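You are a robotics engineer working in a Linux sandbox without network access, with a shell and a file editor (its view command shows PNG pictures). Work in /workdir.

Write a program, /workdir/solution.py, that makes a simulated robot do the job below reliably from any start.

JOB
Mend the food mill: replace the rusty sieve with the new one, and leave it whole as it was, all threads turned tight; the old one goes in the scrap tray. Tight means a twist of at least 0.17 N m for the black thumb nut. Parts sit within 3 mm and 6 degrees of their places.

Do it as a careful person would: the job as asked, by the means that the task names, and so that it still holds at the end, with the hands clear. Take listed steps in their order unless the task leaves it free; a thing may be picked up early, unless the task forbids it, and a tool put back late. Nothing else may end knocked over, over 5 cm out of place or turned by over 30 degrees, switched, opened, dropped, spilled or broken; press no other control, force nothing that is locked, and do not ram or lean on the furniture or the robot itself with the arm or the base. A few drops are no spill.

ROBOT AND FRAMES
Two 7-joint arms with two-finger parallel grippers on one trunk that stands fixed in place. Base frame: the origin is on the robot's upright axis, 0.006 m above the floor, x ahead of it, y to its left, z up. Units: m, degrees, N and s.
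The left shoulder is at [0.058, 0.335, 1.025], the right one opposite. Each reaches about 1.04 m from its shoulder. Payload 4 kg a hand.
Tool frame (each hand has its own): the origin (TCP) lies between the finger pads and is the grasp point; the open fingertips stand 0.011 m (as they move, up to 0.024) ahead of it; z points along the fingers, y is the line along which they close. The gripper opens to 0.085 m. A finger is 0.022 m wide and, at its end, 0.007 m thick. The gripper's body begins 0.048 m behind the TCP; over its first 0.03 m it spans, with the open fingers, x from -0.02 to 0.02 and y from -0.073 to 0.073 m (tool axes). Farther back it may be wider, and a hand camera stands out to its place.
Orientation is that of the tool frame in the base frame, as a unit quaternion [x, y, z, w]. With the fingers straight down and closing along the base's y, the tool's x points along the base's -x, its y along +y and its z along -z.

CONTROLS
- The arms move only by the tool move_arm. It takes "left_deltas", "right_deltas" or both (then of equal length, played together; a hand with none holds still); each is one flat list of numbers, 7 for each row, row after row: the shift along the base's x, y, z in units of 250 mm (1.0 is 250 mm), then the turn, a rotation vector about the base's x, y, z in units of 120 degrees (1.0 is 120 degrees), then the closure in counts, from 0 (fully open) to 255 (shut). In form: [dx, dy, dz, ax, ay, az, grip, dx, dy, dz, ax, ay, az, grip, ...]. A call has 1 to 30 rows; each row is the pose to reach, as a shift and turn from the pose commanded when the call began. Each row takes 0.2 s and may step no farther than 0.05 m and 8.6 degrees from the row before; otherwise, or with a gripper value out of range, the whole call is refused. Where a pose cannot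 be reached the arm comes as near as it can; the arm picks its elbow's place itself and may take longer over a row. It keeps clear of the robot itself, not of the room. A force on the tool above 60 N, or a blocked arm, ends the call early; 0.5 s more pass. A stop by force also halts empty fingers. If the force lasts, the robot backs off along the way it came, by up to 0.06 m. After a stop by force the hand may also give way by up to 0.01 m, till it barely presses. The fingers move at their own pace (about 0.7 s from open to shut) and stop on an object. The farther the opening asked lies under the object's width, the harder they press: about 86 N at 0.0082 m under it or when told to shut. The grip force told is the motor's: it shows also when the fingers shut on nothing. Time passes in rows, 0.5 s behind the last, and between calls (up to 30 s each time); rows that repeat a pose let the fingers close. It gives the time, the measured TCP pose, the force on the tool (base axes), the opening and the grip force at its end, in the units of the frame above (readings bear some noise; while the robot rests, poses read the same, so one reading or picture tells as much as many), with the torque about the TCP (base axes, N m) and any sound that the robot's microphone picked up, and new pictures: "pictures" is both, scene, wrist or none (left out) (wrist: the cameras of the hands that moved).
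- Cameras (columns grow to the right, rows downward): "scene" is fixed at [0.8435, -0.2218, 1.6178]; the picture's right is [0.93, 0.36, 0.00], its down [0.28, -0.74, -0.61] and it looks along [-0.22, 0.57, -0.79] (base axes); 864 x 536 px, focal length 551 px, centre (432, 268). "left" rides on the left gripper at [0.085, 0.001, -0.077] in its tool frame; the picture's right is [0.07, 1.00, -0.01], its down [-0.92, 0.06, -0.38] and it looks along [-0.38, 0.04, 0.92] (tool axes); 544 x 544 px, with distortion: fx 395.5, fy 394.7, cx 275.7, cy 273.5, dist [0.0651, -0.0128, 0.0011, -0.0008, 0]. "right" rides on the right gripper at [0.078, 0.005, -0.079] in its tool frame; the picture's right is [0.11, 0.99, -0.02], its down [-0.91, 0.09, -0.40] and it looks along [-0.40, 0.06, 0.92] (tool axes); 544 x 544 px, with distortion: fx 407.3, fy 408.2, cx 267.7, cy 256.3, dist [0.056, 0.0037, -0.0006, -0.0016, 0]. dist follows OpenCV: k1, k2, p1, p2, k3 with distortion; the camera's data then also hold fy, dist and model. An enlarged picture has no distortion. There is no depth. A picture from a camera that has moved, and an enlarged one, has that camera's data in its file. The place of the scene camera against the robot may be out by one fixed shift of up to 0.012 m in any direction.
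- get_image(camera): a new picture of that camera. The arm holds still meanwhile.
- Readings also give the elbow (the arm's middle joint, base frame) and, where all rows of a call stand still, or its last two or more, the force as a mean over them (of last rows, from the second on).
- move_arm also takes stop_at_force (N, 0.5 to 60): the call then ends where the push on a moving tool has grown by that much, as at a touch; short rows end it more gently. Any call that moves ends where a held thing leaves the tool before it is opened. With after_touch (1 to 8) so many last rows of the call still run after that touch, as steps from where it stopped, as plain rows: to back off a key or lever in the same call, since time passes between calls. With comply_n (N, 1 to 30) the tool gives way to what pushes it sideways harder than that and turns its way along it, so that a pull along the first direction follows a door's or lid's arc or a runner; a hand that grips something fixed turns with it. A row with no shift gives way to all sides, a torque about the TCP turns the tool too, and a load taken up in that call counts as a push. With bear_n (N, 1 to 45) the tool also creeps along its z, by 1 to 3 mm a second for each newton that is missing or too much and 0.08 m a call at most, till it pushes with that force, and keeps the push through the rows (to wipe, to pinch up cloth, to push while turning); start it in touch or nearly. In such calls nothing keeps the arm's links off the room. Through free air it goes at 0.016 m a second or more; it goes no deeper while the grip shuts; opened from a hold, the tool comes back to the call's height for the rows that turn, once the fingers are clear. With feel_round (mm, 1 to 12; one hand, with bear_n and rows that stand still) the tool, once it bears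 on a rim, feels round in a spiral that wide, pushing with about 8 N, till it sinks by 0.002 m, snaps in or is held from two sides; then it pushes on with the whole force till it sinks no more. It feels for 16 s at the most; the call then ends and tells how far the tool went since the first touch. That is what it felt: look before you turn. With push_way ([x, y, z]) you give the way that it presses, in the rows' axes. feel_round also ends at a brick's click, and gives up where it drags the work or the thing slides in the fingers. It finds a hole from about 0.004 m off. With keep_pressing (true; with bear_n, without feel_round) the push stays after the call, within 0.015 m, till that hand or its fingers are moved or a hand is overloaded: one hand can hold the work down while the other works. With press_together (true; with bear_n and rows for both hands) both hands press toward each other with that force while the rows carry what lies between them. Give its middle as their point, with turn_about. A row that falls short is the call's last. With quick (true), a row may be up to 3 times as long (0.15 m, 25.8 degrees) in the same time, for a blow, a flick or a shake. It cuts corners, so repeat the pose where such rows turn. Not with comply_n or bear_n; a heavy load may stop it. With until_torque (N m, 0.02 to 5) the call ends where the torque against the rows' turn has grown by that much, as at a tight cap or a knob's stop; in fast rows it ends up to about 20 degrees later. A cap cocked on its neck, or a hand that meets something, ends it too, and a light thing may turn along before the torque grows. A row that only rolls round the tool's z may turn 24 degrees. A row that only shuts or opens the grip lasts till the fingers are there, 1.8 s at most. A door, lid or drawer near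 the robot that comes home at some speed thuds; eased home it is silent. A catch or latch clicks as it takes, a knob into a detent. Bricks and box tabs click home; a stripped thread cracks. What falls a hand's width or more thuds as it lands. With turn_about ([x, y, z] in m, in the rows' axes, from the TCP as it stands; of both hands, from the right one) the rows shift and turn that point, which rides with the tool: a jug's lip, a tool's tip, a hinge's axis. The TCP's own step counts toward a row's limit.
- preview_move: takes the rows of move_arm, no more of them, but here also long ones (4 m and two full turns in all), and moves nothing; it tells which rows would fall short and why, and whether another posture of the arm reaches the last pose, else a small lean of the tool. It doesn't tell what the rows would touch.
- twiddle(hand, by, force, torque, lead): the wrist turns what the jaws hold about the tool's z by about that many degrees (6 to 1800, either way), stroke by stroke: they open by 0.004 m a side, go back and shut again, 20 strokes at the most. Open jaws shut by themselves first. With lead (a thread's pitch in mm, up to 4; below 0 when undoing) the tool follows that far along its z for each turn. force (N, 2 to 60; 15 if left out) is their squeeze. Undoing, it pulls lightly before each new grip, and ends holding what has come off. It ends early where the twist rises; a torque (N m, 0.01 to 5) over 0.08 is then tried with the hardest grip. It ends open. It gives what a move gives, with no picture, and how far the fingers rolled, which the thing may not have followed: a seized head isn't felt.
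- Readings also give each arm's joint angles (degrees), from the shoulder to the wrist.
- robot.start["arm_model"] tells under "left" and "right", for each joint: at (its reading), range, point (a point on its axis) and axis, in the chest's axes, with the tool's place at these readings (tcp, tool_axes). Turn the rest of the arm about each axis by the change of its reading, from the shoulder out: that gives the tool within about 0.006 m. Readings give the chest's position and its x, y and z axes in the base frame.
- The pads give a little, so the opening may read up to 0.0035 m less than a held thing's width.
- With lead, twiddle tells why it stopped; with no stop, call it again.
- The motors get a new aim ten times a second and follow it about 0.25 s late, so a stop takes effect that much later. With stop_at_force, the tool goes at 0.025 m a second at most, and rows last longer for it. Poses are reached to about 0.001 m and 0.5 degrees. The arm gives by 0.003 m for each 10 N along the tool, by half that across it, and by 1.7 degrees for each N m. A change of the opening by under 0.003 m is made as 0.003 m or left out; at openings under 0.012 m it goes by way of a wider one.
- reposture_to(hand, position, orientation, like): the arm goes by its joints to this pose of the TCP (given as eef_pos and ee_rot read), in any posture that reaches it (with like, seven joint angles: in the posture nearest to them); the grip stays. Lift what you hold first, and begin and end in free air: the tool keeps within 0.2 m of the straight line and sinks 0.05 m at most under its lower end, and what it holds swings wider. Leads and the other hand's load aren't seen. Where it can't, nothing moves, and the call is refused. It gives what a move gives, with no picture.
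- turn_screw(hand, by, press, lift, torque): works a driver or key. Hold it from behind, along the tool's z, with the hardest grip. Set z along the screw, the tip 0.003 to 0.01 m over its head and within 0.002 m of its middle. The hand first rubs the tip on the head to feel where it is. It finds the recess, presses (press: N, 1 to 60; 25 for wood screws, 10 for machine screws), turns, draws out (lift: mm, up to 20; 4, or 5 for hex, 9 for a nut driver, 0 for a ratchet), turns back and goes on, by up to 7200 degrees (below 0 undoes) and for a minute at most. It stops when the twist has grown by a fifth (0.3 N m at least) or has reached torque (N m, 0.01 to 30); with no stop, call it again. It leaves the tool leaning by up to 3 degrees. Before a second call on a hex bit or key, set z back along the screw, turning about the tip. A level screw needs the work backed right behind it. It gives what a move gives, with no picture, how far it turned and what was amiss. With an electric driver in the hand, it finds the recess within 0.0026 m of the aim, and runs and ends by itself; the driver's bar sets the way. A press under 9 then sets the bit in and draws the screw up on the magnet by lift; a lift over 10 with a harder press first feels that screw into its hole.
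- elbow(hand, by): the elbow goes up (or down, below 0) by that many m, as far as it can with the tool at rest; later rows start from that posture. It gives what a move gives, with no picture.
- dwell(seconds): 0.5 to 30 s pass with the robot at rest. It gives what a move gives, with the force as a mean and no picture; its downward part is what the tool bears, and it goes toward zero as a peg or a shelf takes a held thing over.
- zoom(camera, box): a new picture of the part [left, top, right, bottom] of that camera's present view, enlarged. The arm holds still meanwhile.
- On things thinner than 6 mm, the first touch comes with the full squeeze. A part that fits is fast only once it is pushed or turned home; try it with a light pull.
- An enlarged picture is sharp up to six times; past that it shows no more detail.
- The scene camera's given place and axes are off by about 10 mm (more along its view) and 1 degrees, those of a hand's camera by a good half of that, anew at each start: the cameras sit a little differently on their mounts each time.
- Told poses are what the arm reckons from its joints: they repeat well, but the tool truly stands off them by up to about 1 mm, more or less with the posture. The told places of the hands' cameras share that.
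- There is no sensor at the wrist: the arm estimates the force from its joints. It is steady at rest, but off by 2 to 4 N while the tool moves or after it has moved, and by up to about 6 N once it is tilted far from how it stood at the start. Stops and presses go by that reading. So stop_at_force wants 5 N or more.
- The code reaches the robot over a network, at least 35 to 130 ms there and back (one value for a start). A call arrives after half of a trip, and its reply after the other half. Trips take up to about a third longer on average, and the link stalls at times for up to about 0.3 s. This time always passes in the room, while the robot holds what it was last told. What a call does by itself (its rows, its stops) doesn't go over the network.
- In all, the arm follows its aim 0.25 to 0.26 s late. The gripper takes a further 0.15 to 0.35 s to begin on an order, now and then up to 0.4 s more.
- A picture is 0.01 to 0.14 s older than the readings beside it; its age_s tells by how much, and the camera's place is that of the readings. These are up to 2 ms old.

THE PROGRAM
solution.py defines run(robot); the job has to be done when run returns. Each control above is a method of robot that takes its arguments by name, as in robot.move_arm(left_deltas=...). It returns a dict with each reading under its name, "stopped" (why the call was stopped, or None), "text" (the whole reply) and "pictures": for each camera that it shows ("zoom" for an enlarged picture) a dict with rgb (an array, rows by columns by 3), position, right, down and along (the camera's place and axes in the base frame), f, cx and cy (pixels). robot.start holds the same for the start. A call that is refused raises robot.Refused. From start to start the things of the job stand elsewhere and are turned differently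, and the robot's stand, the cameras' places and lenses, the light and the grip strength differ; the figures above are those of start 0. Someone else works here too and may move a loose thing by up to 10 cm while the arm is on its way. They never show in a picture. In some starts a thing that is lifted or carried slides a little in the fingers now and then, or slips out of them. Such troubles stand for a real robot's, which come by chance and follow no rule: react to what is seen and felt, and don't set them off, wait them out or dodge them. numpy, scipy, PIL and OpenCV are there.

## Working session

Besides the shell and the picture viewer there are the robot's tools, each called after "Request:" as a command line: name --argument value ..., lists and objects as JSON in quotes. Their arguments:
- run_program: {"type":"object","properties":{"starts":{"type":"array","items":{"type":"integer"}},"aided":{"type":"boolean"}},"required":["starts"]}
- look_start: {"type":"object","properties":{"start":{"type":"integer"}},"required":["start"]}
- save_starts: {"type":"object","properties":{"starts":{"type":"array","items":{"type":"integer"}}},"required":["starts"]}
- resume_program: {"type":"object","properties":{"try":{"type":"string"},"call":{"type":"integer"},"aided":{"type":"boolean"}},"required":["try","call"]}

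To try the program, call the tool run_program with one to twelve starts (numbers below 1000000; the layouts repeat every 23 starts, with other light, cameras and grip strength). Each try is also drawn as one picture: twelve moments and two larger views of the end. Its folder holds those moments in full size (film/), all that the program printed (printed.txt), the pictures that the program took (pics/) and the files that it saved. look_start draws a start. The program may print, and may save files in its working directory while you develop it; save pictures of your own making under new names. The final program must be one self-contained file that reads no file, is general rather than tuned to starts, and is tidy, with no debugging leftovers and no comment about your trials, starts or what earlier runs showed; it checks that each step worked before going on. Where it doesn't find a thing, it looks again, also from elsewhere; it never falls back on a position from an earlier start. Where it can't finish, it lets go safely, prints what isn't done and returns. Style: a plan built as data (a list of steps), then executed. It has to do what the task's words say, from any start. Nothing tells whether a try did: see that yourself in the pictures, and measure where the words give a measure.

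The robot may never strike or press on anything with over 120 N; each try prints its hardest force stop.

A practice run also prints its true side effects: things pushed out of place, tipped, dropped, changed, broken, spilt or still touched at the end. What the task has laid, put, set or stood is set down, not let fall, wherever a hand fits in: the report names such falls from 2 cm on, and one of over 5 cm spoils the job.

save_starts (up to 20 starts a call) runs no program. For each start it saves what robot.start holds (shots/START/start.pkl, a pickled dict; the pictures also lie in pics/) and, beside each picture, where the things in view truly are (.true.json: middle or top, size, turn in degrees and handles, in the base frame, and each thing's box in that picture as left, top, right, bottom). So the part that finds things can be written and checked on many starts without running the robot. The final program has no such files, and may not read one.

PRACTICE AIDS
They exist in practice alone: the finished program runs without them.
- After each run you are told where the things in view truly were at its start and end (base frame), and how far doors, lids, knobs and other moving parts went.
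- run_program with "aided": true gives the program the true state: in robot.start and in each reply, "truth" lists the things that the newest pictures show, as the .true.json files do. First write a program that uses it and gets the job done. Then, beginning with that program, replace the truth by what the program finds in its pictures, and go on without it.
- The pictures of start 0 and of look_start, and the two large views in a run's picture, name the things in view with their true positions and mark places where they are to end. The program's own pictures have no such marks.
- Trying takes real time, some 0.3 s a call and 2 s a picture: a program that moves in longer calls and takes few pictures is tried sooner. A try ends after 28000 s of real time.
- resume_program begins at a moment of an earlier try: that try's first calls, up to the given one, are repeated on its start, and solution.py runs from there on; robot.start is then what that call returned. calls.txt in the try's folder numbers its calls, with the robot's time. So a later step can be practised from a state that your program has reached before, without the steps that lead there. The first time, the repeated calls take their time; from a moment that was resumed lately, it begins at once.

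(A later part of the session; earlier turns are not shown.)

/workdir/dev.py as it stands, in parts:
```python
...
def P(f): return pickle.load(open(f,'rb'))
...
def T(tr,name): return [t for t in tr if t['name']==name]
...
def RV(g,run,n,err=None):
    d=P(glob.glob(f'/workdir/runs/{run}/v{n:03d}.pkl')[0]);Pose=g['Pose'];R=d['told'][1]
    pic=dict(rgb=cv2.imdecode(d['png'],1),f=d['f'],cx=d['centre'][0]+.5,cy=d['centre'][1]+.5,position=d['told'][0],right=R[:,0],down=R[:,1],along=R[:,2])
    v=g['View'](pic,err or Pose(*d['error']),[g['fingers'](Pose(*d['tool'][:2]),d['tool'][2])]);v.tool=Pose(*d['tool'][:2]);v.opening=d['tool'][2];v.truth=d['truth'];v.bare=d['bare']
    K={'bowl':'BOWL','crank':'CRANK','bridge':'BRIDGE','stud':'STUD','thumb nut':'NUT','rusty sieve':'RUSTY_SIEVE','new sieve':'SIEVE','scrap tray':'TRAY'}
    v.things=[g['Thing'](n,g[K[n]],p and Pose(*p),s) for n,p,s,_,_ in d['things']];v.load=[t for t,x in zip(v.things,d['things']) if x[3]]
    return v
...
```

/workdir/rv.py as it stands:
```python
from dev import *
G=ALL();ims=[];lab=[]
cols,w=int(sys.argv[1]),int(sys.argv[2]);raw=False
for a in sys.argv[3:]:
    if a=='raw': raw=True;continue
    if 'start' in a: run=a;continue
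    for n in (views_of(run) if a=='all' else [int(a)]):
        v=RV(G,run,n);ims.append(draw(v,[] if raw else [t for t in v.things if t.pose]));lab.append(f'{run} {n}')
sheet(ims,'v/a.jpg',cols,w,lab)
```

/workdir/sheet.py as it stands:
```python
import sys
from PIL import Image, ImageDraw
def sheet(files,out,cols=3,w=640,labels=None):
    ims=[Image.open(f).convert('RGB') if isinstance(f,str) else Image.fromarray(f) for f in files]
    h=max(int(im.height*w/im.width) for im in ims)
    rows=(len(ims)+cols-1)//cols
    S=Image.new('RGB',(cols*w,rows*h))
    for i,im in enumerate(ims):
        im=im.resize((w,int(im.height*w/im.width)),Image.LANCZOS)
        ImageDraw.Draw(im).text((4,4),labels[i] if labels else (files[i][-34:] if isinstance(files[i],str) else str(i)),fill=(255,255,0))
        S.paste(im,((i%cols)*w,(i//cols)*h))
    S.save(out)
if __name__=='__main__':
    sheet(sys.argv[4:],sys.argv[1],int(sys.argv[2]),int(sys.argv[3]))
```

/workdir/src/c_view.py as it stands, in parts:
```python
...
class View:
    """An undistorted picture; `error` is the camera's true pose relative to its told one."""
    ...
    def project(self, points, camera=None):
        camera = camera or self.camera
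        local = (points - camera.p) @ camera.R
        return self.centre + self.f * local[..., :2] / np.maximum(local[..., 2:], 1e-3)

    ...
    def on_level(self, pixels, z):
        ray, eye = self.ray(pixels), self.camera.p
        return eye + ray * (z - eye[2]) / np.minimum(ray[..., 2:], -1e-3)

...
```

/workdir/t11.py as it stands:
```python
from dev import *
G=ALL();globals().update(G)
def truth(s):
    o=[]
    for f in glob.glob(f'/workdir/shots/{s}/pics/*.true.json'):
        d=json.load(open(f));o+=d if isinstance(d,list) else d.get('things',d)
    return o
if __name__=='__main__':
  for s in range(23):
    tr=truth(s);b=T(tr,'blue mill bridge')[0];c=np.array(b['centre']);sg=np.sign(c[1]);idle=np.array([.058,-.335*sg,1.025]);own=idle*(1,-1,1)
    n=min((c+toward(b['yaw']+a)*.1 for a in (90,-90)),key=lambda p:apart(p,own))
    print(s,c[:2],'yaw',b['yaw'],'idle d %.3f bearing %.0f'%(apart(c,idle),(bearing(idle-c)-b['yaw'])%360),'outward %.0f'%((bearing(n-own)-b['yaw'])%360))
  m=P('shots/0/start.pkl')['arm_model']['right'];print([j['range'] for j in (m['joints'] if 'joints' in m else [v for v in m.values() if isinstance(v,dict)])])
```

```bash
cd /workdir && awk '$1>=10' runs/025_start5/log.txt | cut -c1-150; awk '$1>=18' runs/025_start17/log.txt | grep -v view| cut -c1-130 | head -120
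```

```text
10 33   view
10 33   seen bowl (591.5 603.3 720.8) yaw -60.1 tilt 0.0 size 0.933 share 0.86
10 33   seen bridge (591.3 603.2 720.7) yaw -60.2 tilt 0.0 size 0.933 share 0.79 err(0.3 0.2 -0.0) true yaw -60.0 tilt 0
10 33   seen crank (592.1 603.3 720.8) yaw -60.1 tilt 0.3 size 0.933 share 0.80 err(0.7 -0.4 -0.0) true yaw -60.0 tilt 0
10 33   cam (-2.2 -1.4 -0.2) [-0.25  0.17 -0.43]
10 33 STEP 1 turn the mill's handle to the robot real 27
11 37     grip 1 l p(592.4 603.4 889.6) e(0.0 -0.2 -0.3) r0.1 F[0, 0, -1] Tz-0.20 w31.2 g0 j[-27, 47, 0, 65, 0, 68, 80]
12 40     move 12 l p(546.6 577.7 896.6) e(-0.2 0.0 0.3) r0.2 F[0, 3, -2] Tz-0.17 w31.2 g0 j[-16, 40, 19, 79, -14, 64, 8]
13 40   view
13 40   seen bowl (591.1 603.7 720.8) yaw -60.0 tilt 0.0 size 0.933 share 0.87
13 40   seen bridge (590.8 603.8 720.7) yaw -60.0 tilt 0.0 size 0.933 share 0.81 err(-0.2 0.8 -0.0) true yaw -60.0 tilt 0
14 42     move 3 l p(545.8 578.0 840.0) e(-0.6 -0.1 -0.3) r0.2 F[1, -1, 0] Tz-0.15 w31.2 g0 j[-17, 44, 18, 82, -15, 56, 9]
15 44     feel 9 l p(546.3 577.4 816.5) e(-0.1 -0.7 0.2) r0.3 F[0, -1, 0] Tz-0.20 w31.2 g0 j[-17, 46, 18, 84, -16, 53, 10]
16 46     grip 1 l p(546.3 577.4 816.6) e(-0.1 -0.7 0.3) r0.3 F[1, -1, 1] Tz-0.21 w20.4 g39 j[-17, 46, 18, 84, -16, 53, 10]
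17 50     move 21 l p(627.6 567.3 816.6) e(-0.2 -0.3 0.3) r0.3 F[0, 1, -1] Tz-0.25 w20.4 g39 j[-4, 58, 43, 66, -38, 69, -90]
18 52     grip 1 l p(627.5 567.3 816.6) e(-0.3 -0.3 0.3) r0.3 F[1, 1, -2] Tz-0.23 w31.2 g0 j[-4, 58, 43, 66, -38, 69, -90]
19 53     move 3 l p(627.6 567.0 896.2) e(-0.2 -0.6 -0.1) r0.3 F[0, -1, 1] Tz-0.08 w31.2 g0 j[-4, 53, 45, 61, -35, 78, -92]
20 53   view
20 53   seen bowl (590.0 604.2 720.8) yaw 45.0 tilt 0.0 size 0.933 share 0.92
20 53   seen bridge (590.1 604.0 720.7) yaw 45.2 tilt 0.0 size 0.933 share 0.86 err(0.1 0.0 -0.0) true yaw 45.0 tilt 0
20 53 STEP 2 find the new sieve and the scrap tray real 51
21 58     move 16 l p(710.0 504.9 1060.9) e(0.1 0.2 0.8) r0.3 F[-3, 1, 0] Tz-0.10 w31.2 g0 j[-3, 36, 23, 59, -16, 65, 6]
22 58   view
22 58   seen new sieve (854.1 435.4 720.8) yaw 0.0 tilt 0.0 size 0.933 share 0.72 err(0.1 -0.6 0.0) true yaw -70.0 tilt 0
22 58   NOT SIGHTED scrap tray
23 65     move 10 l p(567.9 842.3 1060.4) e(-0.2 -0.5 0.3) r0.4 F[1, -1, 1] Tz0.03 w31.2 g0 j[-35, 45, 30, 44, -23, 73, 8]
24 65   view
24 65   NOT SIGHTED scrap tray
25 71     move 6 l p(742.1 736.1 1055.3) e(-0.6 0.2 0.4) r0.3 F[2, -2, 1] Tz0.10 w31.2 g0 j[-22, 50, 28, 39, -25, 63, 7]
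26 71   view
26 71   NOT SIGHTED scrap tray
27 77     move 10 l p(390.3 734.6 1059.2) e(0.0 -0.7 -0.9) r0.2 F[0, -1, 0] Tz0.05 w31.2 g0 j[-21, 16, 39, 92, -14, 54, 9]
28 77   view
28 77   NOT SIGHTED scrap tray
29 84     move 15 l p(832.1 307.9 1059.9) e(-0.4 -0.3 0.6) r0.2 F[0, -1, -2] Tz-0.08 w31.2 g0 j[6, 51, 18, 30, -15, 74, 2]
30 84   view
30 84   seen scrap tray (905.3 284.2 723.0) yaw -39.5 tilt 0.0 size 0.904 share 0.89
30 84 STEP 3 hold the mill by its handle real 85
31 89     grip 1 r p(374.8 -199.6 1018.8) e(-0.1 0.4 0.6) r0.0 F[0, 2, 0] Tz0.14 w47.2 g0 j[25, 6, 3, 105, 0, 69, 158]
33 96     move 19 r p(397.3 354.8 920.7) e(-0.1 -0.2 -0.4) r0.3 F[0, 1, 3] Tz-0.10 w47.2 g0 j[46, 64, -50, 95, -38, -67, 57]
33 96     repo (-0.1 -0.2 -0.4) r p(397.3 354.8 920.7) e(-0.1 -0.2 -0.4) r0.3 F[0, 1, 3] Tz-0.10 w47.2 g0 j[46, 64, -50, 95, -38, -67, 57]
34 98     move 5 r p(471.5 485.0 860.8) e(0.1 -0.4 -0.3) r0.2 F[-1, 0, 3] Tz-0.20 w47.2 g0 j[55, 79, -45, 57, -40, -48, 70]
35 101     move 11 l p(589.7 604.5 921.3) e(-0.3 0.3 0.5) r0.2 F[0, -1, 0] Tz-0.22 w31.2 g0 j[-20, 45, 17, 63, -13, 74, 35]
36 101   view
36 101   seen bowl (590.1 604.6 720.8) yaw 44.8 tilt 0.0 size 0.933 share 0.91
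36 101   seen bridge (590.3 604.4 720.7) yaw 45.4 tilt 0.0 size 0.933 share 0.91 err(0.3 0.4 -0.0) true yaw 45.0 tilt 0
37 103     move 4 r p(471.2 486.8 831.5) e(0.2 0.6 0.4) r0.1 F[-1, 0, 4] Tz-0.03 w47.2 g0 j[55, 82, -46, 55, -37, -48, 68]
38 106     feel 11 r p(470.9 487.1 801.3) e(-0.1 0.9 0.2) r0.1 F[0, 1, 5] Tz-0.19 w47.2 g0 j[56, 85, -44, 53, -35, -48, 66]
39 108     grip 1 r p(471.0 487.0 801.2) e(0.0 0.8 0.1) r0.3 F[-1, 2, 5] Tz-0.22 w22.4 g20 j[56, 85, -44, 53, -35, -48, 66]
39 108 END real 101
18 52     grip 1 r p(638.6 -486.7 816.4) e(0.5 -0.5 0.1) r0.2 F[-3, 1, 2] Tz-0.05 w31.9 g0 j[-30, 56, -33, 69, 30, 64, 52]
19 54     move 3 r p(638.7 -486.2 897.2) e(0.6 0.0 0.9) r0.3 F[-2, 1, 2] Tz-0.10 w31.9 g0 j[-30, 51, -34, 63, 27, 74, 55]
20 54   seen bowl (668.5 -441.6 716.4) yaw -34.2 tilt 0.0 size 0.991 share 0.83
20 54   seen bridge (668.6 -441.5 716.3) yaw -34.1 tilt 0.0 size 0.991 share 0.88 err(-0.4 0.5 -0.5) true yaw -34.0 tilt 0
20 54 STEP 2 find the new sieve and the scrap tray real 52
21 58     move 10 r p(852.3 -395.4 1049.9) e(0.6 -0.5 1.0) r0.5 F[-3, -1, 2] Tz-0.03 w31.9 g0 j[-10, 53, -21, 32, 21, 67, -8]
22 58   NOT SIGHTED new sieve
22 58   NOT SIGHTED scrap tray
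23 64     move 8 r p(638.4 -579.5 1051.4) e(0.4 -0.8 0.3) r0.4 F[-2, 1, 2] Tz-0.05 w31.9 g0 j[-35, 31, -21, 70, 15, 59, -11]
24 64   NOT SIGHTED new sieve
24 64   seen scrap tray (468.7 -562.3 719.4) yaw -35.4 tilt 0.0 size 0.866 share 0.89
25 69     move 9 r p(685.2 -242.9 1051.2) e(0.9 0.1 0.1) r0.4 F[-1, 0, 1] Tz-0.05 w31.9 g0 j[-7, 32, -28, 69, 20, 61, -15]
26 69   NOT SIGHTED new sieve
27 74     move 14 r p(417.5 -742.4 1051.3) e(0.4 -1.0 0.2) r0.6 F[-1, 1, 4] Tz-0.04 w31.9 g0 j[-56, 18, -10, 88, 5, 52, -6]
28 74   NOT SIGHTED new sieve
29 80     move 18 r p(846.5 -168.6 1047.7) e(0.8 -0.5 0.3) r0.2 F[-1, 0, 0] Tz0.04 w31.9 g0 j[5, 53, -26, 35, 26, 64, -10]
30 80   NOT SIGHTED new sieve
31 84     move 11 r p(794.3 -581.7 1050.0) e(0.3 -1.2 -0.1) r0.3 F[-2, 2, 3] Tz-0.06 w31.9 g0 j[-25, 51, -21, 36, 20, 68, -9]
32 84   NOT SIGHTED new sieve
33 87     move 7 r p(584.7 -426.5 1050.9) e(-0.2 -0.6 -0.2) r0.4 F[-1, 1, 3] Tz-0.16 w31.9 g0 j[-31, 19, -29, 90, 15, 52, -14]
34 87   NOT SIGHTED new sieve
34 87 TROUBLE the new sieve is not to be seen
35 89     grip 1 r p(585.2 -426.7 1050.7) e(0.3 -0.8 -0.4) r0.3 F[-1, 1, 3] Tz-0.15 w43.1 g0 j[-31, 19, -29, 90, 15, 52, -14]
36 90     move 4 r p(585.1 -426.6 1081.7) e(0.2 -0.7 0.6) r0.3 F[-2, 1, 3] Tz-0.17 w43.1 g0 j[-31, 18, -29, 85, 13, 58, -13]
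36 90 STEP 2 find the new sieve and the scrap tray real 86
37 93     move 8 r p(844.4 -410.7 1050.2) e(0.7 -0.2 0.1) r0.2 F[-2, 4, 3] Tz-0.33 w43.1 g0 j[-11, 54, -24, 29, 23, 71, -8]
38 93   NOT SIGHTED new sieve
39 96     move 8 r p(608.3 -564.2 1051.1) e(0.3 -0.5 0.0) r0.2 F[-2, 2, 2] Tz-0.09 w43.1 g0 j[-38, 27, -25, 77, 16, 57, -13]
40 96   NOT SIGHTED new sieve
41 101     move 11 r p(738.2 -188.1 1050.8) e(0.2 -0.5 -0.3) r0.3 F[-3, 0, 2] Tz-0.06 w43.1 g0 j[-1, 42, -32, 53, 27, 68, -15]
42 101   NOT SIGHTED new sieve
43 106     move 16 r p(422.8 -747.2 1051.4) e(0.7 -0.8 0.3) r0.3 F[-1, 1, 3] Tz-0.07 w43.1 g0 j[-61, 20, -17, 86, 9, 53, -9]
44 106   NOT SIGHTED new sieve
45 113     move 18 r p(857.0 -165.0 1049.0) e(1.3 -1.7 1.6) r0.2 F[-3, 2, 1] Tz-0.24 w43.1 g0 j[5, 56, -30, 29, 29, 67, -10]
46 113   NOT SIGHTED new sieve
47 117     move 11 r p(789.5 -577.8 1050.4) e(0.6 -2.2 0.3) r0.2 F[-1, 0, 2] Tz-0.11 w43.1 g0 j[-27, 50, -27, 39, 25, 67, -11]
48 117   NOT SIGHTED new sieve
48 117 TROUBLE the new sieve is not to be seen
49 120     grip 1 r p(789.9 -576.8 1050.0) e(1.0 -1.2 -0.1) r0.2 F[-1, 1, 3] Tz-0.15 w45.9 g0 j[-26, 50, -26, 39, 25, 66, -11]
50 121     move 4 r p(789.3 -575.7 1079.9) e(0.4 -0.1 -0.2) r0.2 F[-2, 1, 2] Tz-0.07 w45.9 g0 j[-25, 50, -26, 32, 25, 72, -9]
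50 121 STEP 2 find the new sieve and the scrap tray real 113
51 124     move 5 r p(824.5 -420.9 1050.6) e(0.5 -0.7 0.5) r0.3 F[-3, 2, 2] Tz-0.18 w45.9 g0 j[-14, 50, -26, 39, 25, 67, -11]
52 124   NOT SIGHTED new sieve
53 128     move 8 r p(569.2 -584.9 1051.7) e(0.4 -0.3 0.6) r0.3 F[-1, 1, 0] Tz-0.09 w45.9 g0 j[-44, 23, -27, 83, 16, 55, -14]
54 128   NOT SIGHTED new sieve
55 132     move 12 r p(762.4 -167.7 1051.6) e(-0.2 -0.1 0.5) r0.3 F[-1, 2, 0] Tz-0.11 w45.9 g0 j[2, 47, -33, 43, 29, 73, -14]
56 132   NOT SIGHTED new sieve
57 138     move 17 r p(427.5 -752.8 1051.0) e(0.4 -1.4 -0.1) r0.3 F[-2, 2, 2] Tz0.03 w45.9 g0 j[-62, 21, -20, 85, 11, 53, -10]
58 138   NOT SIGHTED new sieve
59 144     move 17 r p(862.6 -212.3 1049.9) e(1.3 -2.0 2.5) r0.4 F[-2, 0, 2] Tz-0.09 w45.9 g0 j[2, 55, -30, 31, 30, 66, -10]
60 144   NOT SIGHTED new sieve
61 148     move 10 r p(789.7 -575.1 1050.8) e(0.8 0.5 0.7) r0.2 F[-3, 1, 2] Tz-0.04 w45.9 g0 j[-27, 50, -28, 38, 27, 67, -11]
62 148   NOT SIGHTED new sieve
63 152     move 8 r p(623.1 -340.0 1050.3) e(0.9 -0.8 -0.8) r0.1 F[-2, 1, 1] Tz0.00 w45.9 g0 j[-25, 24, -37, 84, 22, 56, -18]
64 152   NOT SIGHTED new sieve
64 152 TROUBLE the new sieve is not to be seen
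65 155     move 4 r p(623.3 -340.2 1081.9) e(1.1 -1.0 0.8) r0.1 F[0, 1, 2] Tz-0.13 w45.9 g0 j[-25, 23, -37, 80, 20, 61, -17]
65 155 STEP 2 find the new sieve and the scrap tray real 142
66 157     move 7 r p(839.2 -416.2 1050.2) e(0.3 -0.8 0.1) r0.3 F[-2, 1, 1] Tz-0.18 w45.9 g0 j[-13, 54, -30, 32, 28, 71, -10]
67 157   NOT SIGHTED new sieve
68 161     move 9 r p(575.0 -636.7 1051.5) e(0.5 -0.9 0.4) r0.3 F[-2, 1, 2] Tz-0.01 w45.9 g0 j[-49, 28, -30, 77, 20, 57, -16]
69 161   seen new sieve (357.7 -777.9 716.4) yaw 0.0 tilt 0.0 size 0.991 share 0.82 err(-1.3 0.1 -0.7) true yaw -70.0 tilt 0
69 161 STEP 3 hold the mill by its handle real 148
70 164     grip 1 l p(374.6 199.8 1027.1) e(-0.1 -0.2 -0.1) r0.0 F[2, 0, 1] Tz0.16 w49.3 g0 j[29, 6, 8, 104, -1, 70, 159]
72 171     !! move_arm the left upper arm leant on something, up to 104 N | hardest press of base, trunk or arm so far: 99 N | sto
72 171     move 20 l p(407.4 -37.5 972.6) e(0.0 0.0 0.0) r0.0 F[1, 0, 0] Tz0.23 w49.3 g0 j[-16, 30, -64, 128, -25, -8, 95]
72 171 TROUBLE the arm was stopped: stopped in row 13 (left hand): the arm was blocked (upper arm on something outside); the comma
73 172     !! move_arm hardest press of base, trunk or arm so far: 99 N | stops so far: 1
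73 172     move 4 r p(575.5 -636.2 1081.7) e(1.0 -0.4 0.6) r0.1 F[-1, 1, 1] Tz-0.17 w46.5 g0 j[-48, 27, -30, 72, 19, 62, -14]
73 172 STEP 3 hold the mill by its handle real 154
75 173     !! move_arm the left upper arm leant on something, up to 71 N | hardest press of base, trunk or arm so far: 99 N | stop
75 173     move 9 l p(414.9 -40.0 976.5) e(0.0 0.0 0.0) r0.0 F[0, 4, 1] Tz0.08 w49.3 g0 j[-14, 30, -64, 129, -26, -13, 93]
75 173 TROUBLE the arm was stopped: stopped in row 3 (left hand): the arm was blocked (upper arm on something outside); the comman
76 175     !! move_arm the left upper arm leant on something, up to 52 N | hardest press of base, trunk or arm so far: 99 N | stop
76 175     move 4 r p(574.5 -636.6 1110.7) e(-0.0 -0.8 -0.4) r0.2 F[-3, 0, 5] Tz-0.04 w46.5 g0 j[-48, 27, -30, 68, 18, 67, -13]
76 175 STEP 3 hold the mill by its handle real 156
78 176     !! move_arm the left upper arm leant on something, up to 69 N | hardest press of base, trunk or arm so far: 99 N | stop
78 176     move 9 l p(414.8 -38.4 981.4) e(0.0 0.0 0.0) r0.0 F[0, 0, 0] Tz0.13 w49.3 g0 j[-14, 29, -65, 131, -27, -18, 90]
78 176 TROUBLE the arm was stopped: stopped in row 3 (left hand): the arm was blocked (upper arm on something outside); the comman
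79 178     !! move_arm hardest press of base, trunk or arm so far: 99 N | stops so far: 3
79 178     move 4 r p(575.3 -636.9 1140.9) e(0.8 -1.1 -0.2) r0.2 F[0, 0, 2] Tz-0.10 w46.5 g0 j[-47, 27, -30, 62, 17, 73, -12]
79 178 STEP 3 hold the mill by its handle real 157
81 180     !! move_arm the left upper arm leant on something, up to 70 N | hardest press of base, trunk or arm so far: 99 N | stop
81 180     move 8 l p(423.4 -42.8 986.6) e(0.0 0.0 0.0) r0.0 F[1, 1, 0] Tz0.15 w49.3 g0 j[-10, 28, -61, 132, -23, -22, 83]
81 180 TROUBLE the arm was stopped: stopped in row 3 (left hand): the arm was blocked (upper arm on something outside); the comman
82 181     !! move_arm hardest press of base, trunk or arm so far: 99 N | stops so far: 4
82 181     move 4 r p(575.5 -637.6 1169.4) e(1.0 -1.8 -1.7) r0.1 F[0, 2, 3] Tz-0.12 w45.9 g0 j[-46, 27, -30, 56, 17, 78, -11]
82 181 STEP 3 hold the mill by its handle real 160
84 182     !! move_arm the left upper arm leant on something, up to 52 N | hardest press of base, trunk or arm so far: 99 N | stop
84 182     move 8 l p(429.3 -50.3 990.5) e(0.0 0.0 0.0) r0.0 F[1, 2, 0] Tz0.07 w49.3 g0 j[-7, 28, -60, 132, -24, -27, 81]
84 182 TROUBLE the arm was stopped: stopped in row 3 (left hand): the arm was blocked (upper arm on something outside); the comman
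85 184     !! move_arm the left upper arm leant on something, up to 16 N | hardest press of base, trunk or arm so far: 99 N | stop
85 184     move 4 r p(575.4 -636.8 1198.8) e(0.9 -1.0 -2.3) r0.2 F[-3, 2, 2] Tz-0.16 w45.9 g0 j[-44, 28, -29, 49, 18, 84, -10]
85 184 END real 162
```

View /workdir/runs/025_start17/film.png

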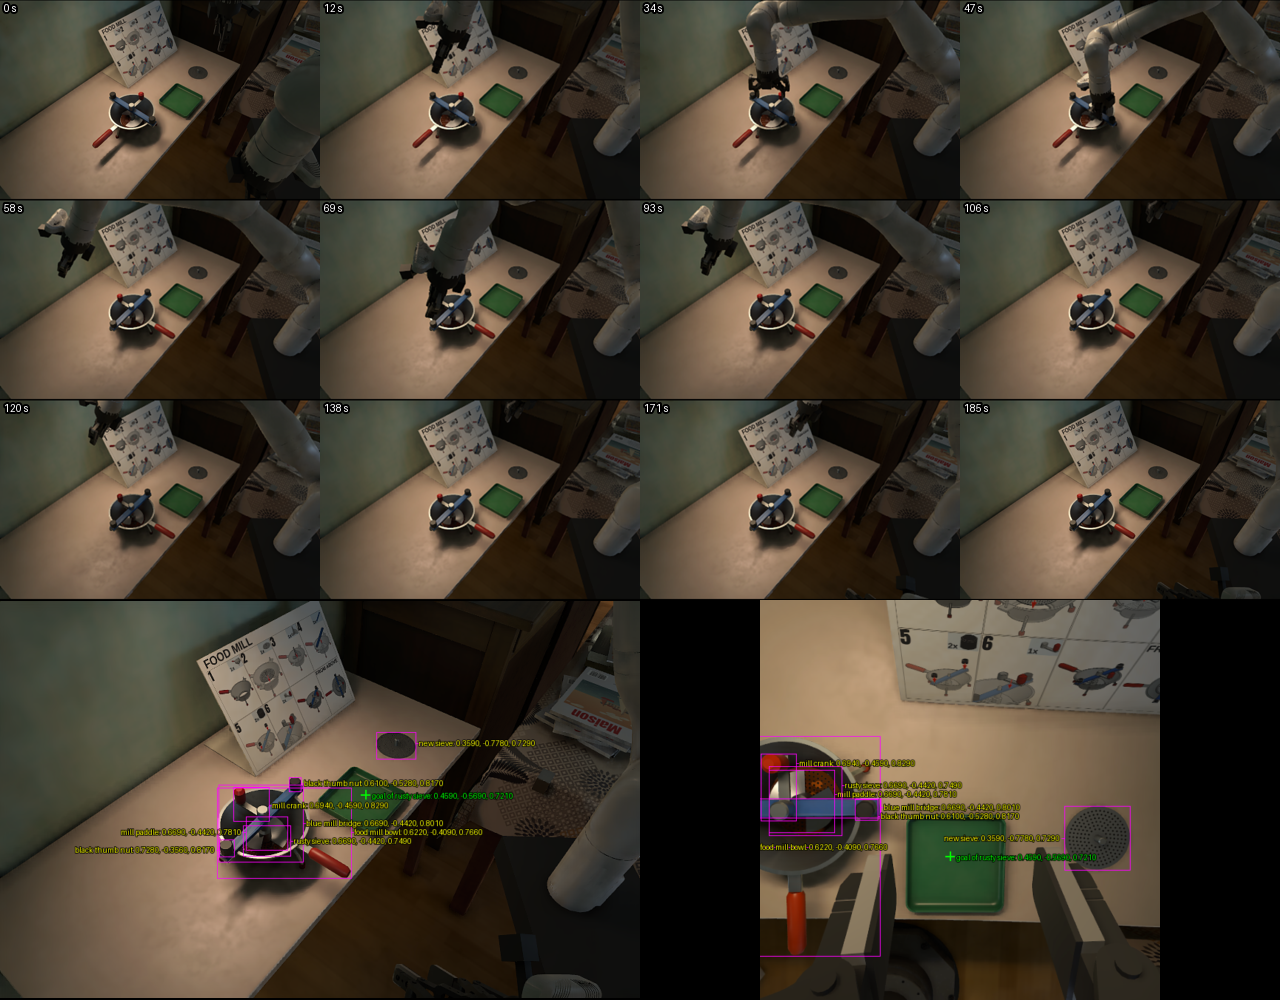

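```bash
cd /workdir && cat > t15.py <<'E'
from t11 import *
for s in range(23):
    d=P(f'shots/{s}/start.pkl');print(s,np.round(d['pictures']['scene']['position'],2),'L',np.round(d['left_eef_pos'],2),'R',np.round(d['right_eef_pos'],2),np.round(d['left_elbow'],2),np.round(d['right_elbow'],2))
print(d['arm_model']['left'])
E
python3 t15.py; grep "!!" runs/025_start17/log.txt | head -2; sed -n 68,74p runs/025_start17/calls.txt; python3 -c "
from dev import *
ims=[cv2.imread(f'shots/17/pics/000_{c}.png')[...,::-1] for c in('scene','left','right')]
ims=[(255*(i/255.)**0.5).astype(np.uint8) for i in ims]
sheet(ims,'v/a.jpg',3,640,['a','b','c'])"
```

```text
0 [ 0.84 -0.22  1.62] L [0.37 0.56 1.  ] R [0.37 0.07 1.05] [0.15 0.37 1.43] [ 0.18 -0.18  1.4 ]
1 [ 0.98 -0.45  1.76] L [0.44 0.48 1.04] R [0.37 0.06 1.04] [0.18 0.33 1.43] [ 0.18 -0.18  1.4 ]
2 [ 0.74 -0.43  1.64] L [0.42 0.49 1.08] R [ 0.5  -0.34  0.98] [0.14 0.34 1.44] [ 0.22 -0.45  1.39]
3 [ 0.87 -0.44  1.84] L [0.37 0.57 1.09] R [0.37 0.06 1.08] [0.14 0.37 1.44] [ 0.18 -0.19  1.4 ]
4 [ 0.8  -0.71  1.85] L [0.47 0.57 1.09] R [ 0.5  -0.34  0.98] [0.22 0.38 1.41] [ 0.23 -0.48  1.38]
5 [ 0.62 -0.43  1.97] L [0.41 0.63 1.02] R [0.37 0.03 1.02] [0.18 0.43 1.41] [ 0.18 -0.2   1.41]
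6 [ 0.91 -0.4   1.62] L [0.43 0.53 1.07] R [ 0.5  -0.34  0.98] [0.18 0.35 1.43] [ 0.23 -0.48  1.38]
7 [ 0.72 -0.15  1.68] L [0.48 0.58 1.  ] R [0.37 0.05 1.08] [0.25 0.38 1.4 ] [ 0.18 -0.2   1.41]
8 [ 0.54 -0.43  1.69] L [0.42 0.47 1.09] R [ 0.5  -0.34  0.98] [0.18 0.27 1.42] [ 0.22 -0.23  1.4 ]
9 [ 0.64 -0.29  1.69] L [0.33 0.5  1.05] R [0.37 0.07 1.08] [0.08 0.34 1.44] [ 0.18 -0.18  1.4 ]
10 [-0.16  0.71  1.43] L [0.46 0.48 1.09] R [0.38 0.02 1.04] [0.18 0.33 1.43] [ 0.17 -0.21  1.41]
11 [ 0.61 -0.46  1.93] L [0.37 0.54 1.05] R [0.38 0.01 1.06] [0.13 0.35 1.44] [ 0.17 -0.22  1.42]
12 [-0.2   0.66  1.38] L [0.44 0.54 1.1 ] R [0.37 0.06 1.  ] [0.19 0.35 1.42] [ 0.18 -0.18  1.4 ]
13 [ 1.06 -0.57  1.69] L [0.36 0.52 1.05] R [0.38 0.   1.08] [0.11 0.34 1.44] [ 0.16 -0.23  1.42]
14 [ 0.83 -0.34  1.45] L [0.44 0.49 1.05] R [0.38 0.03 1.05] [0.2  0.3  1.42] [ 0.17 -0.21  1.41]
15 [ 0.72 -0.7   1.65] L [0.32 0.48 1.11] R [0.38 0.03 1.01] [0.04 0.33 1.44] [ 0.18 -0.2   1.41]
16 [ 0.87 -0.73  1.84] L [0.52 0.55 1.04] R [ 0.5  -0.34  1.04] [0.28 0.35 1.39] [ 0.21 -0.44  1.4 ]
17 [0.55 0.18 1.54] L [ 0.37 -0.03  1.03] R [ 0.37 -0.51  1.09] [0.17 0.2  1.41] [ 0.1  -0.34  1.44]
18 [0.47 0.09 1.64] L [ 0.38 -0.02  1.04] R [ 0.46 -0.59  1.01] [0.16 0.2  1.41] [ 0.24 -0.39  1.4 ]
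19 [ 0.9  -0.31  1.59] L [0.47 0.59 1.07] R [0.37 0.07 1.07] [0.23 0.39 1.4 ] [ 0.18 -0.18  1.4 ]
20 [ 0.88 -0.39  1.36] L [0.47 0.59 1.01] R [0.38 0.01 1.05] [0.24 0.39 1.4 ] [ 0.17 -0.22  1.42]
21 [ 0.68 -0.48  1.52] L [0.48 0.58 1.06] R [0.38 0.   1.03] [0.25 0.37 1.4 ] [ 0.17 -0.22  1.42]
22 [ 0.76 -0.33  1.44] L [0.49 0.57 1.02] R [0.37 0.05 1.08] [0.27 0.36 1.39] [ 0.18 -0.2   1.41]
{'at': [-6.52, 29.08, 37.51, 78.4, -17.5, 78.35, -135.99], 'range': [[-175.0, 175.0], [-126.0, 126.0], [-175.0, 175.0], [2.0, 145.0], [-175.0, 175.0], [-117.0, 117.0], [-175.0, 175.0]], 'point': [[0.06, 0.33, -0.1284], [0.0594, 0.3353, 0.0], [0.1603, 0.3533, 0.1839], [0.2658, 0.3603, 0.3658], [0.4165, 0.4975, 0.3218], [0.4912, 0.5695, 0.3004], [0.4911, 0.5696, 0.133]], 'axis': [[0.0, 0.0, -1.0], [-0.1136, 0.9935, 0.0], [0.483, 0.0552, 0.8739], [-0.6188, 0.7277, 0.296], [0.704, 0.6809, -0.202], [-0.6949, 0.7191, 0.0016], [-0.0011, 0.0011, -1.0]], 'slides': [False, False, False, False, False, False, False], 'tcp': [0.491, 0.5698, -0.0091], 'tool_axes': [[-1.0, -0.0003, 0.0011], [-0.0003, 1.0, 0.0011], [-0.0011, 0.0011, -1.0]]}
72 171     !! move_arm the left upper arm leant on something, up to 104 N | hardest press of base, trunk or arm so far: 99 N | stops so far: 1 | stopped in row 13 (left hand): the arm was blocked (upper arm on something outside); the commanded pose is now the measured one
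73 172     !! move_arm hardest press of base, trunk or arm so far: 99 N | stops so far: 1
68 161.1 s move_arm
69 161.2 s zoom
70 163.8 s move_arm
71 170.6 s move_arm
72 172.0 s move_arm
73 173.2 s move_arm
74 174.6 s move_arm
```

View /workdir/v/a.jpg

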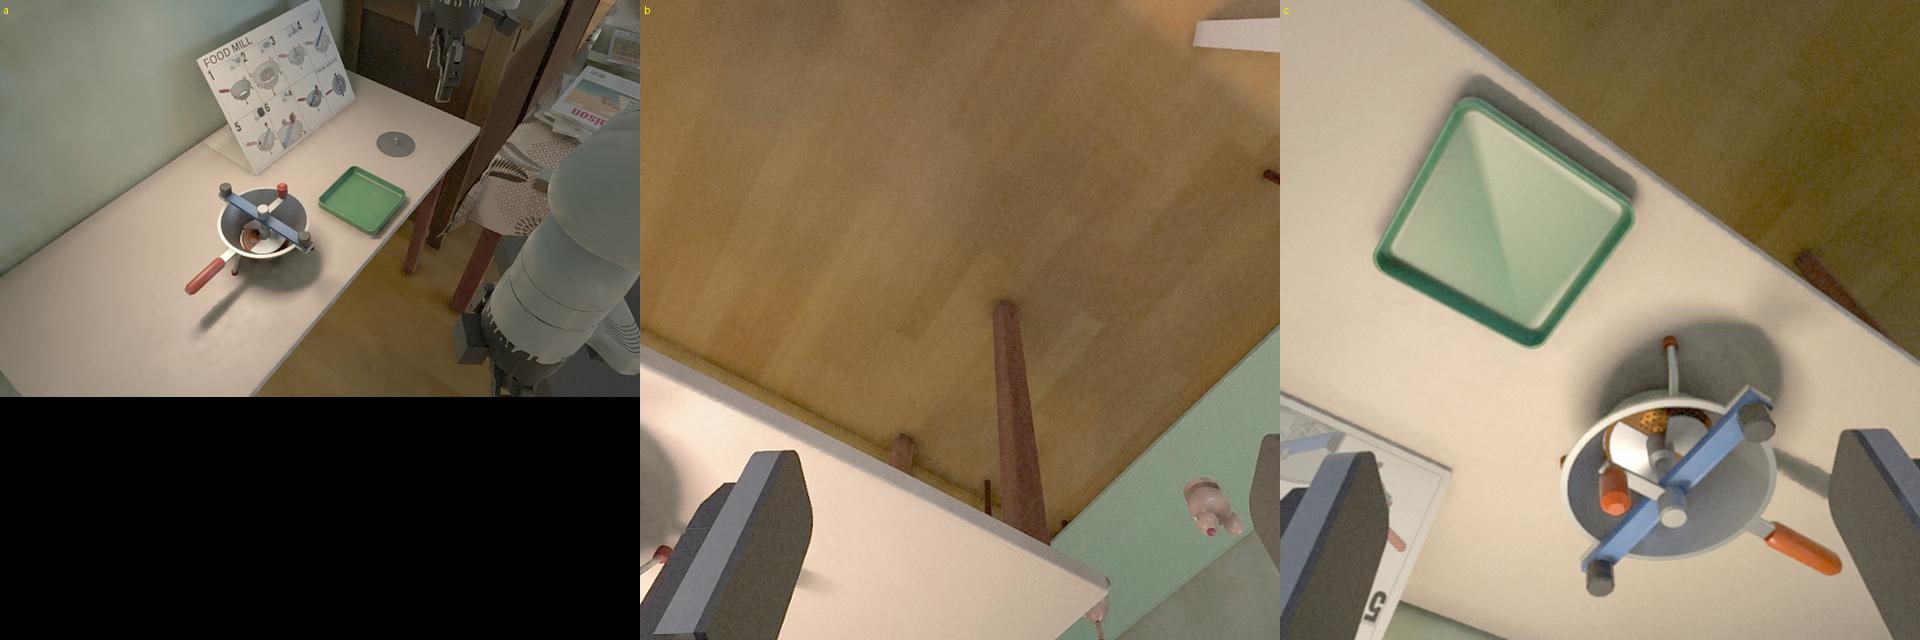

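```bash
cd /workdir && cat > t16.py <<'E'
from t11 import *
ims=[];lab=[];room={}
for s in range(23):
    tr=truth(s);b=T(tr,'blue mill bridge')[0];c=np.array(b['centre']);z=T(tr,'food mill bowl')[0]['foot_top_z'][0]
    d=P(f'shots/{s}/start.pkl');v=View(d['pictures']['scene']);N=300;k=0.006;c=np.array([0.5,0.45*np.sign(c[1]),z])
    u,w=np.meshgrid(np.arange(N),np.arange(N));pts=np.dstack([c[0]-(w-N/2)*k,c[1]-(u-N/2)*k,np.full((N,N),z)])
    im=cv2.remap(v.rgb,v.project(pts).astype(np.float32),None,cv2.INTER_LINEAR);im=(255*(im/255.)**0.6).astype(np.uint8)
    px=lambda p:(int(N/2-(p[1]-c[1])/k),int(N/2-(p[0]-c[0])/k))
    for sd,sg in(('left',1),('right',-1)):
        cv2.polylines(im,[np.array([px((0.06,0.33*sg)),px(d[sd+'_elbow']),px(d[sd+'_eef_pos'])])],False,(0,0,255),1);cv2.circle(im,px((0.06,0.33*sg)),int(0.42/k),(255,0,0),1)
    ims.append(im);lab.append(f'{s}')
sheet(ims,'v/a.jpg',6,300,lab)
v=View(P('shots/17/start.pkl')['pictures']['left']);print(v.on_level([(398,497),(0,285),(370,540)],0.716))
E
python3 t16.py
```

```text
[[ 0.79660839  0.06954293  0.716     ]
 [ 0.49081206 -0.31787675  0.716     ]
 [ 0.87837398  0.03889099  0.716     ]]
```

View /workdir/v/a.jpg

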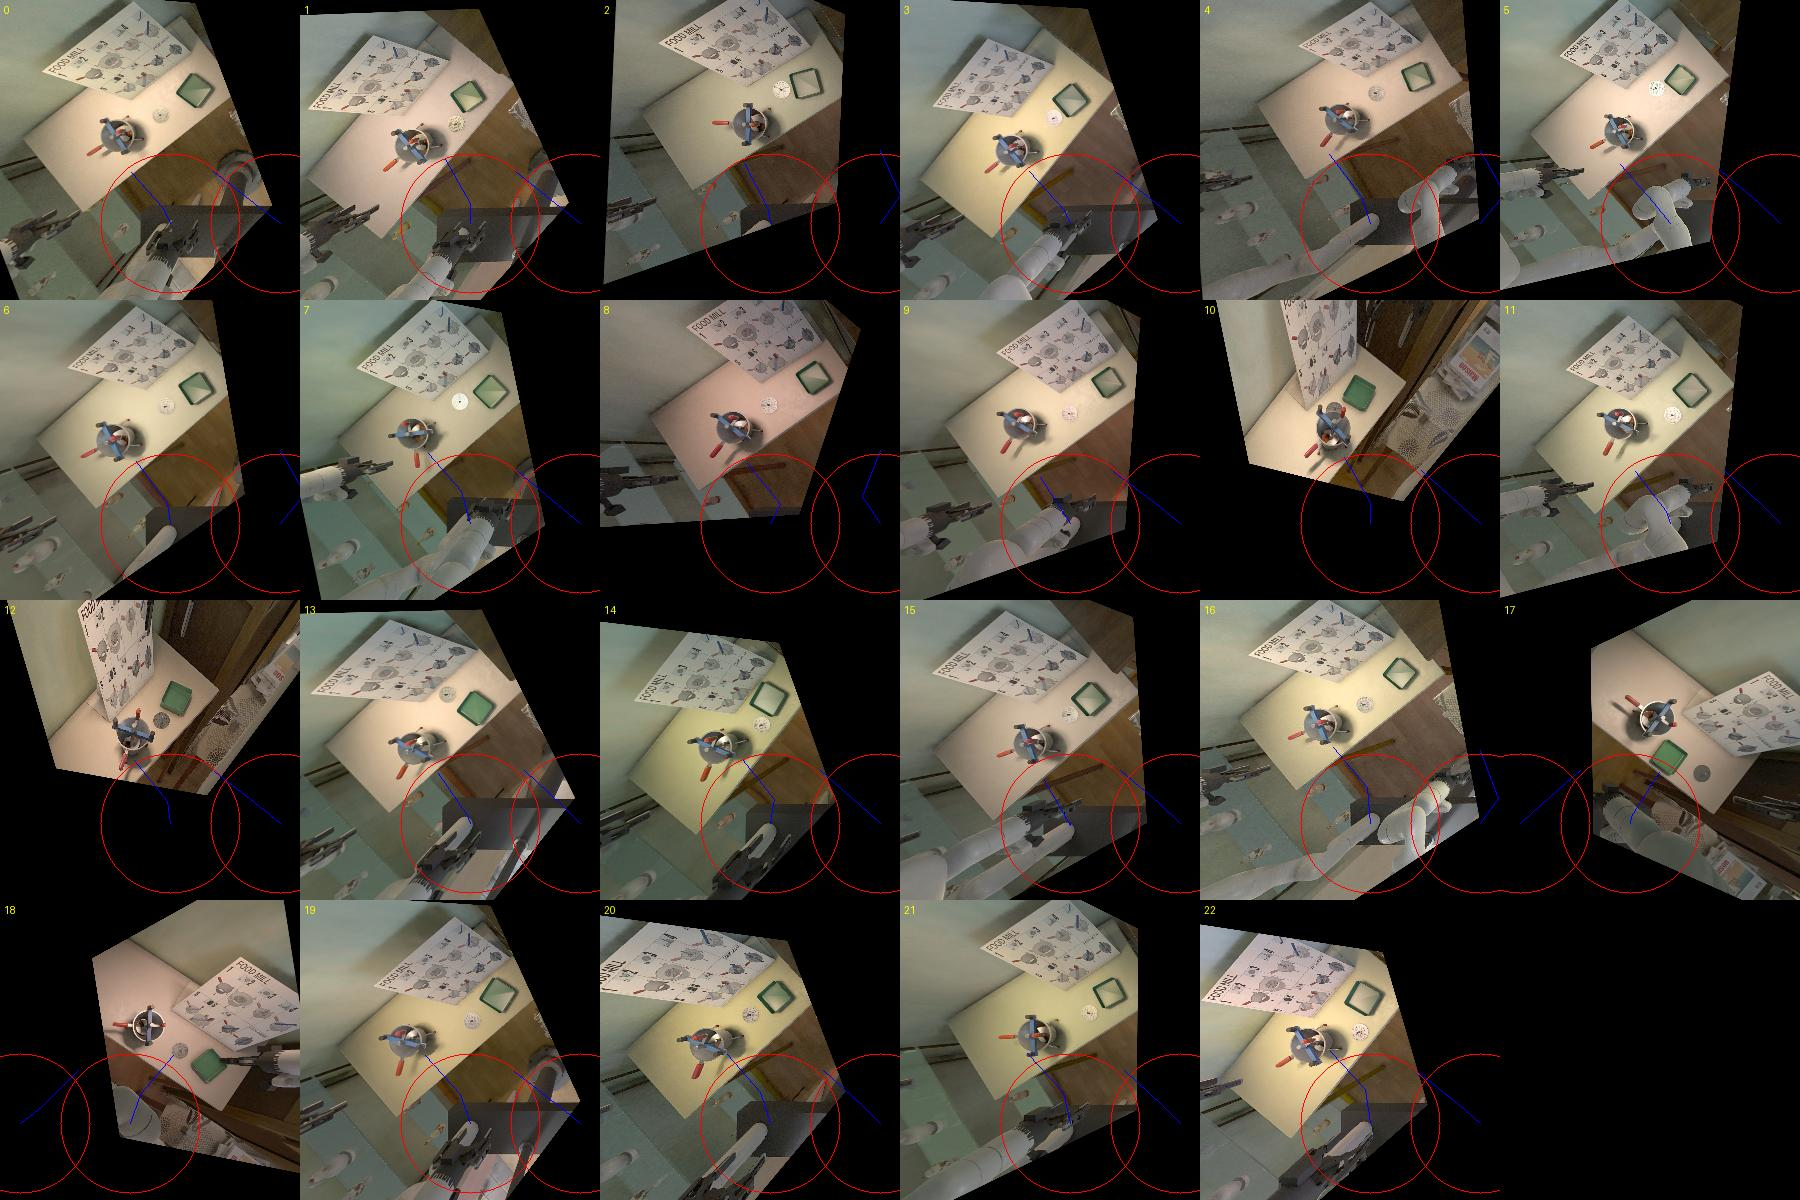

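```bash
cd /workdir && python3 rv.py 4 450 025_start17 22 24 26 28 44 58 69 025_start5 36
```

```text
Traceback (most recent call last):
  File "/workdir/rv.py", line 8, in <module>
    v=RV(G,run,n);ims.append(draw(v,[] if raw else [t for t in v.things if t.pose]));lab.append(f'{run} {n}')
  File "/workdir/dev.py", line 31, in RV
    v.things=[g['Thing'](n,g[K[n]],p and Pose(*p),s) for n,p,s,_,_ in d['things']];v.load=[t for t,x in zip(v.things,d['things']) if x[3]]
                             ~^^^
KeyError: 'helping hand'
```

View /workdir/v/a.jpg

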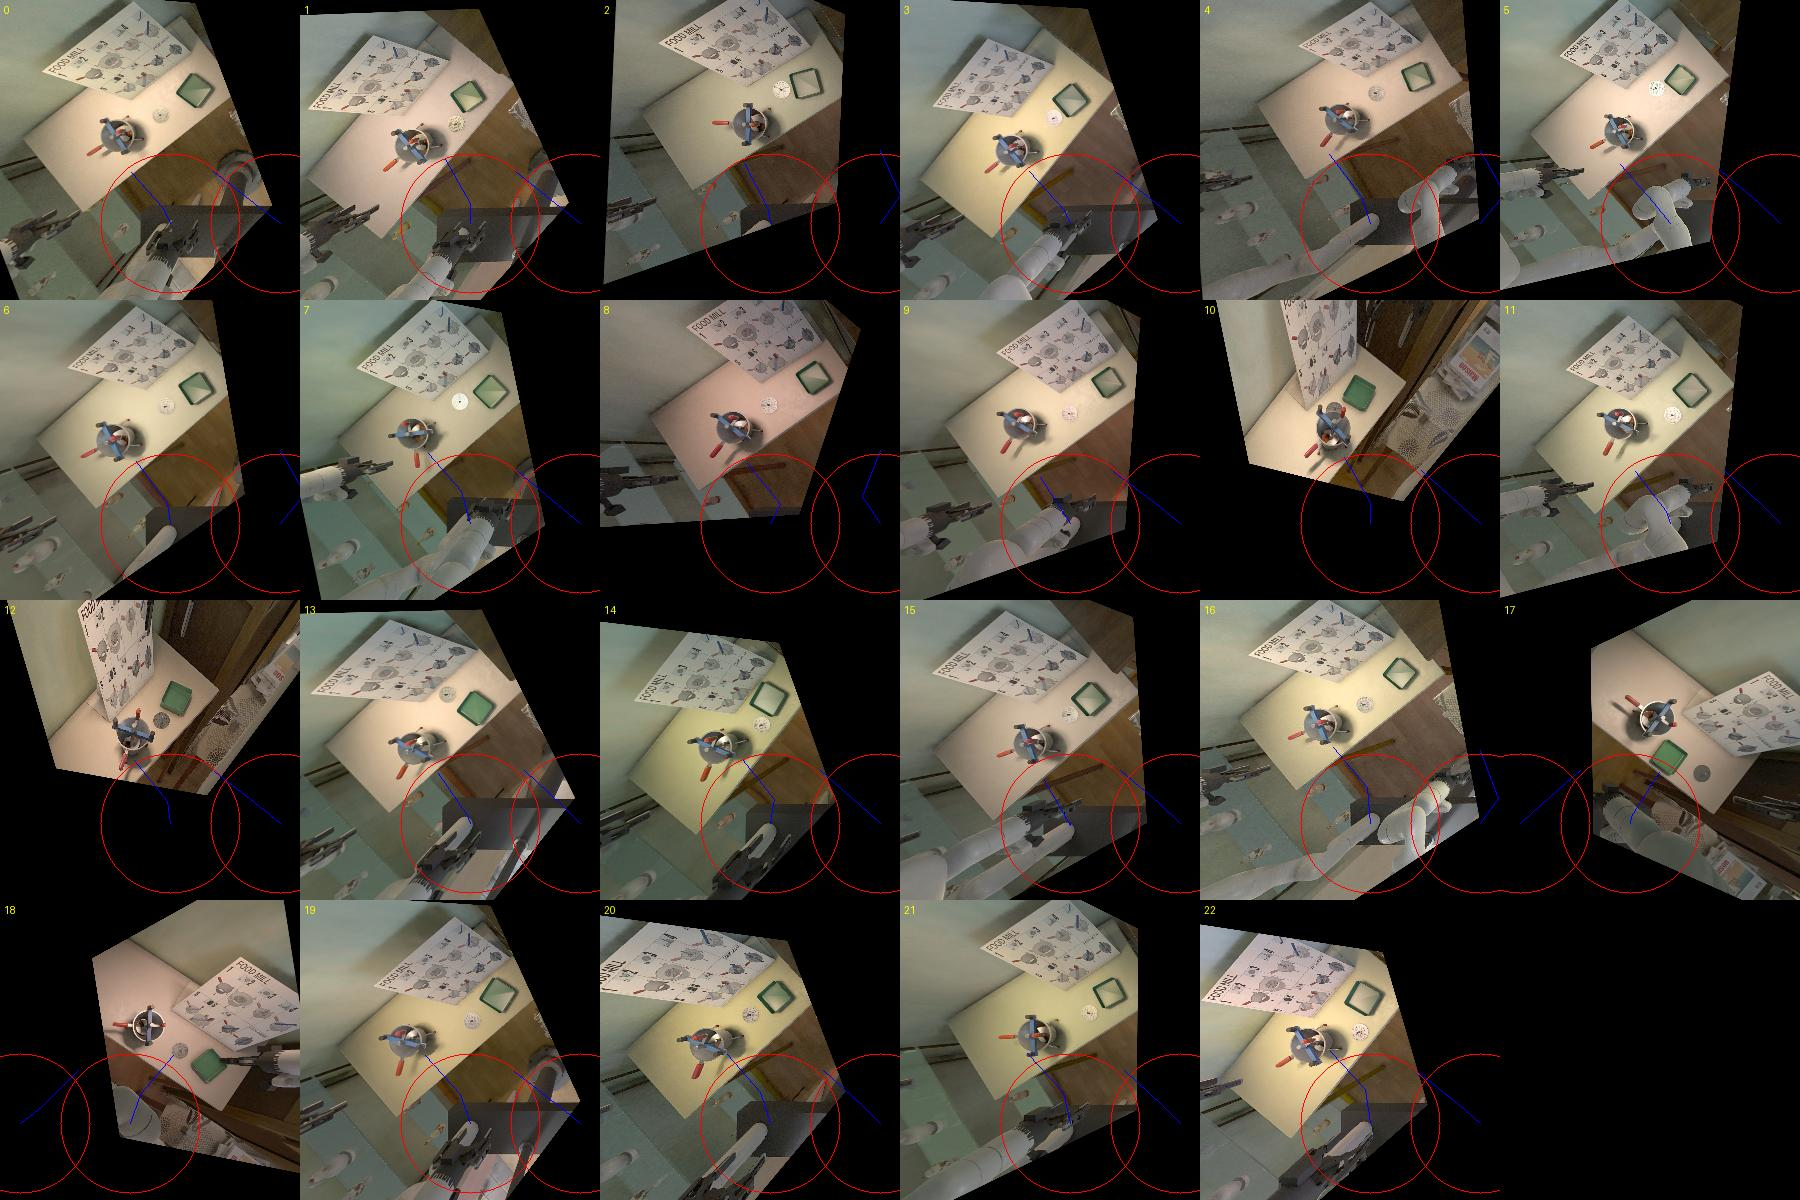

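```bash
cd /workdir && sed -i "s/K={'bowl'/K={'helping hand':'HELPING_HAND','bowl'/" dev.py && python3 rv.py 4 400 025_start17 22 24 26 28 44 58 69 025_start5 36
```

```text
(no output)
```

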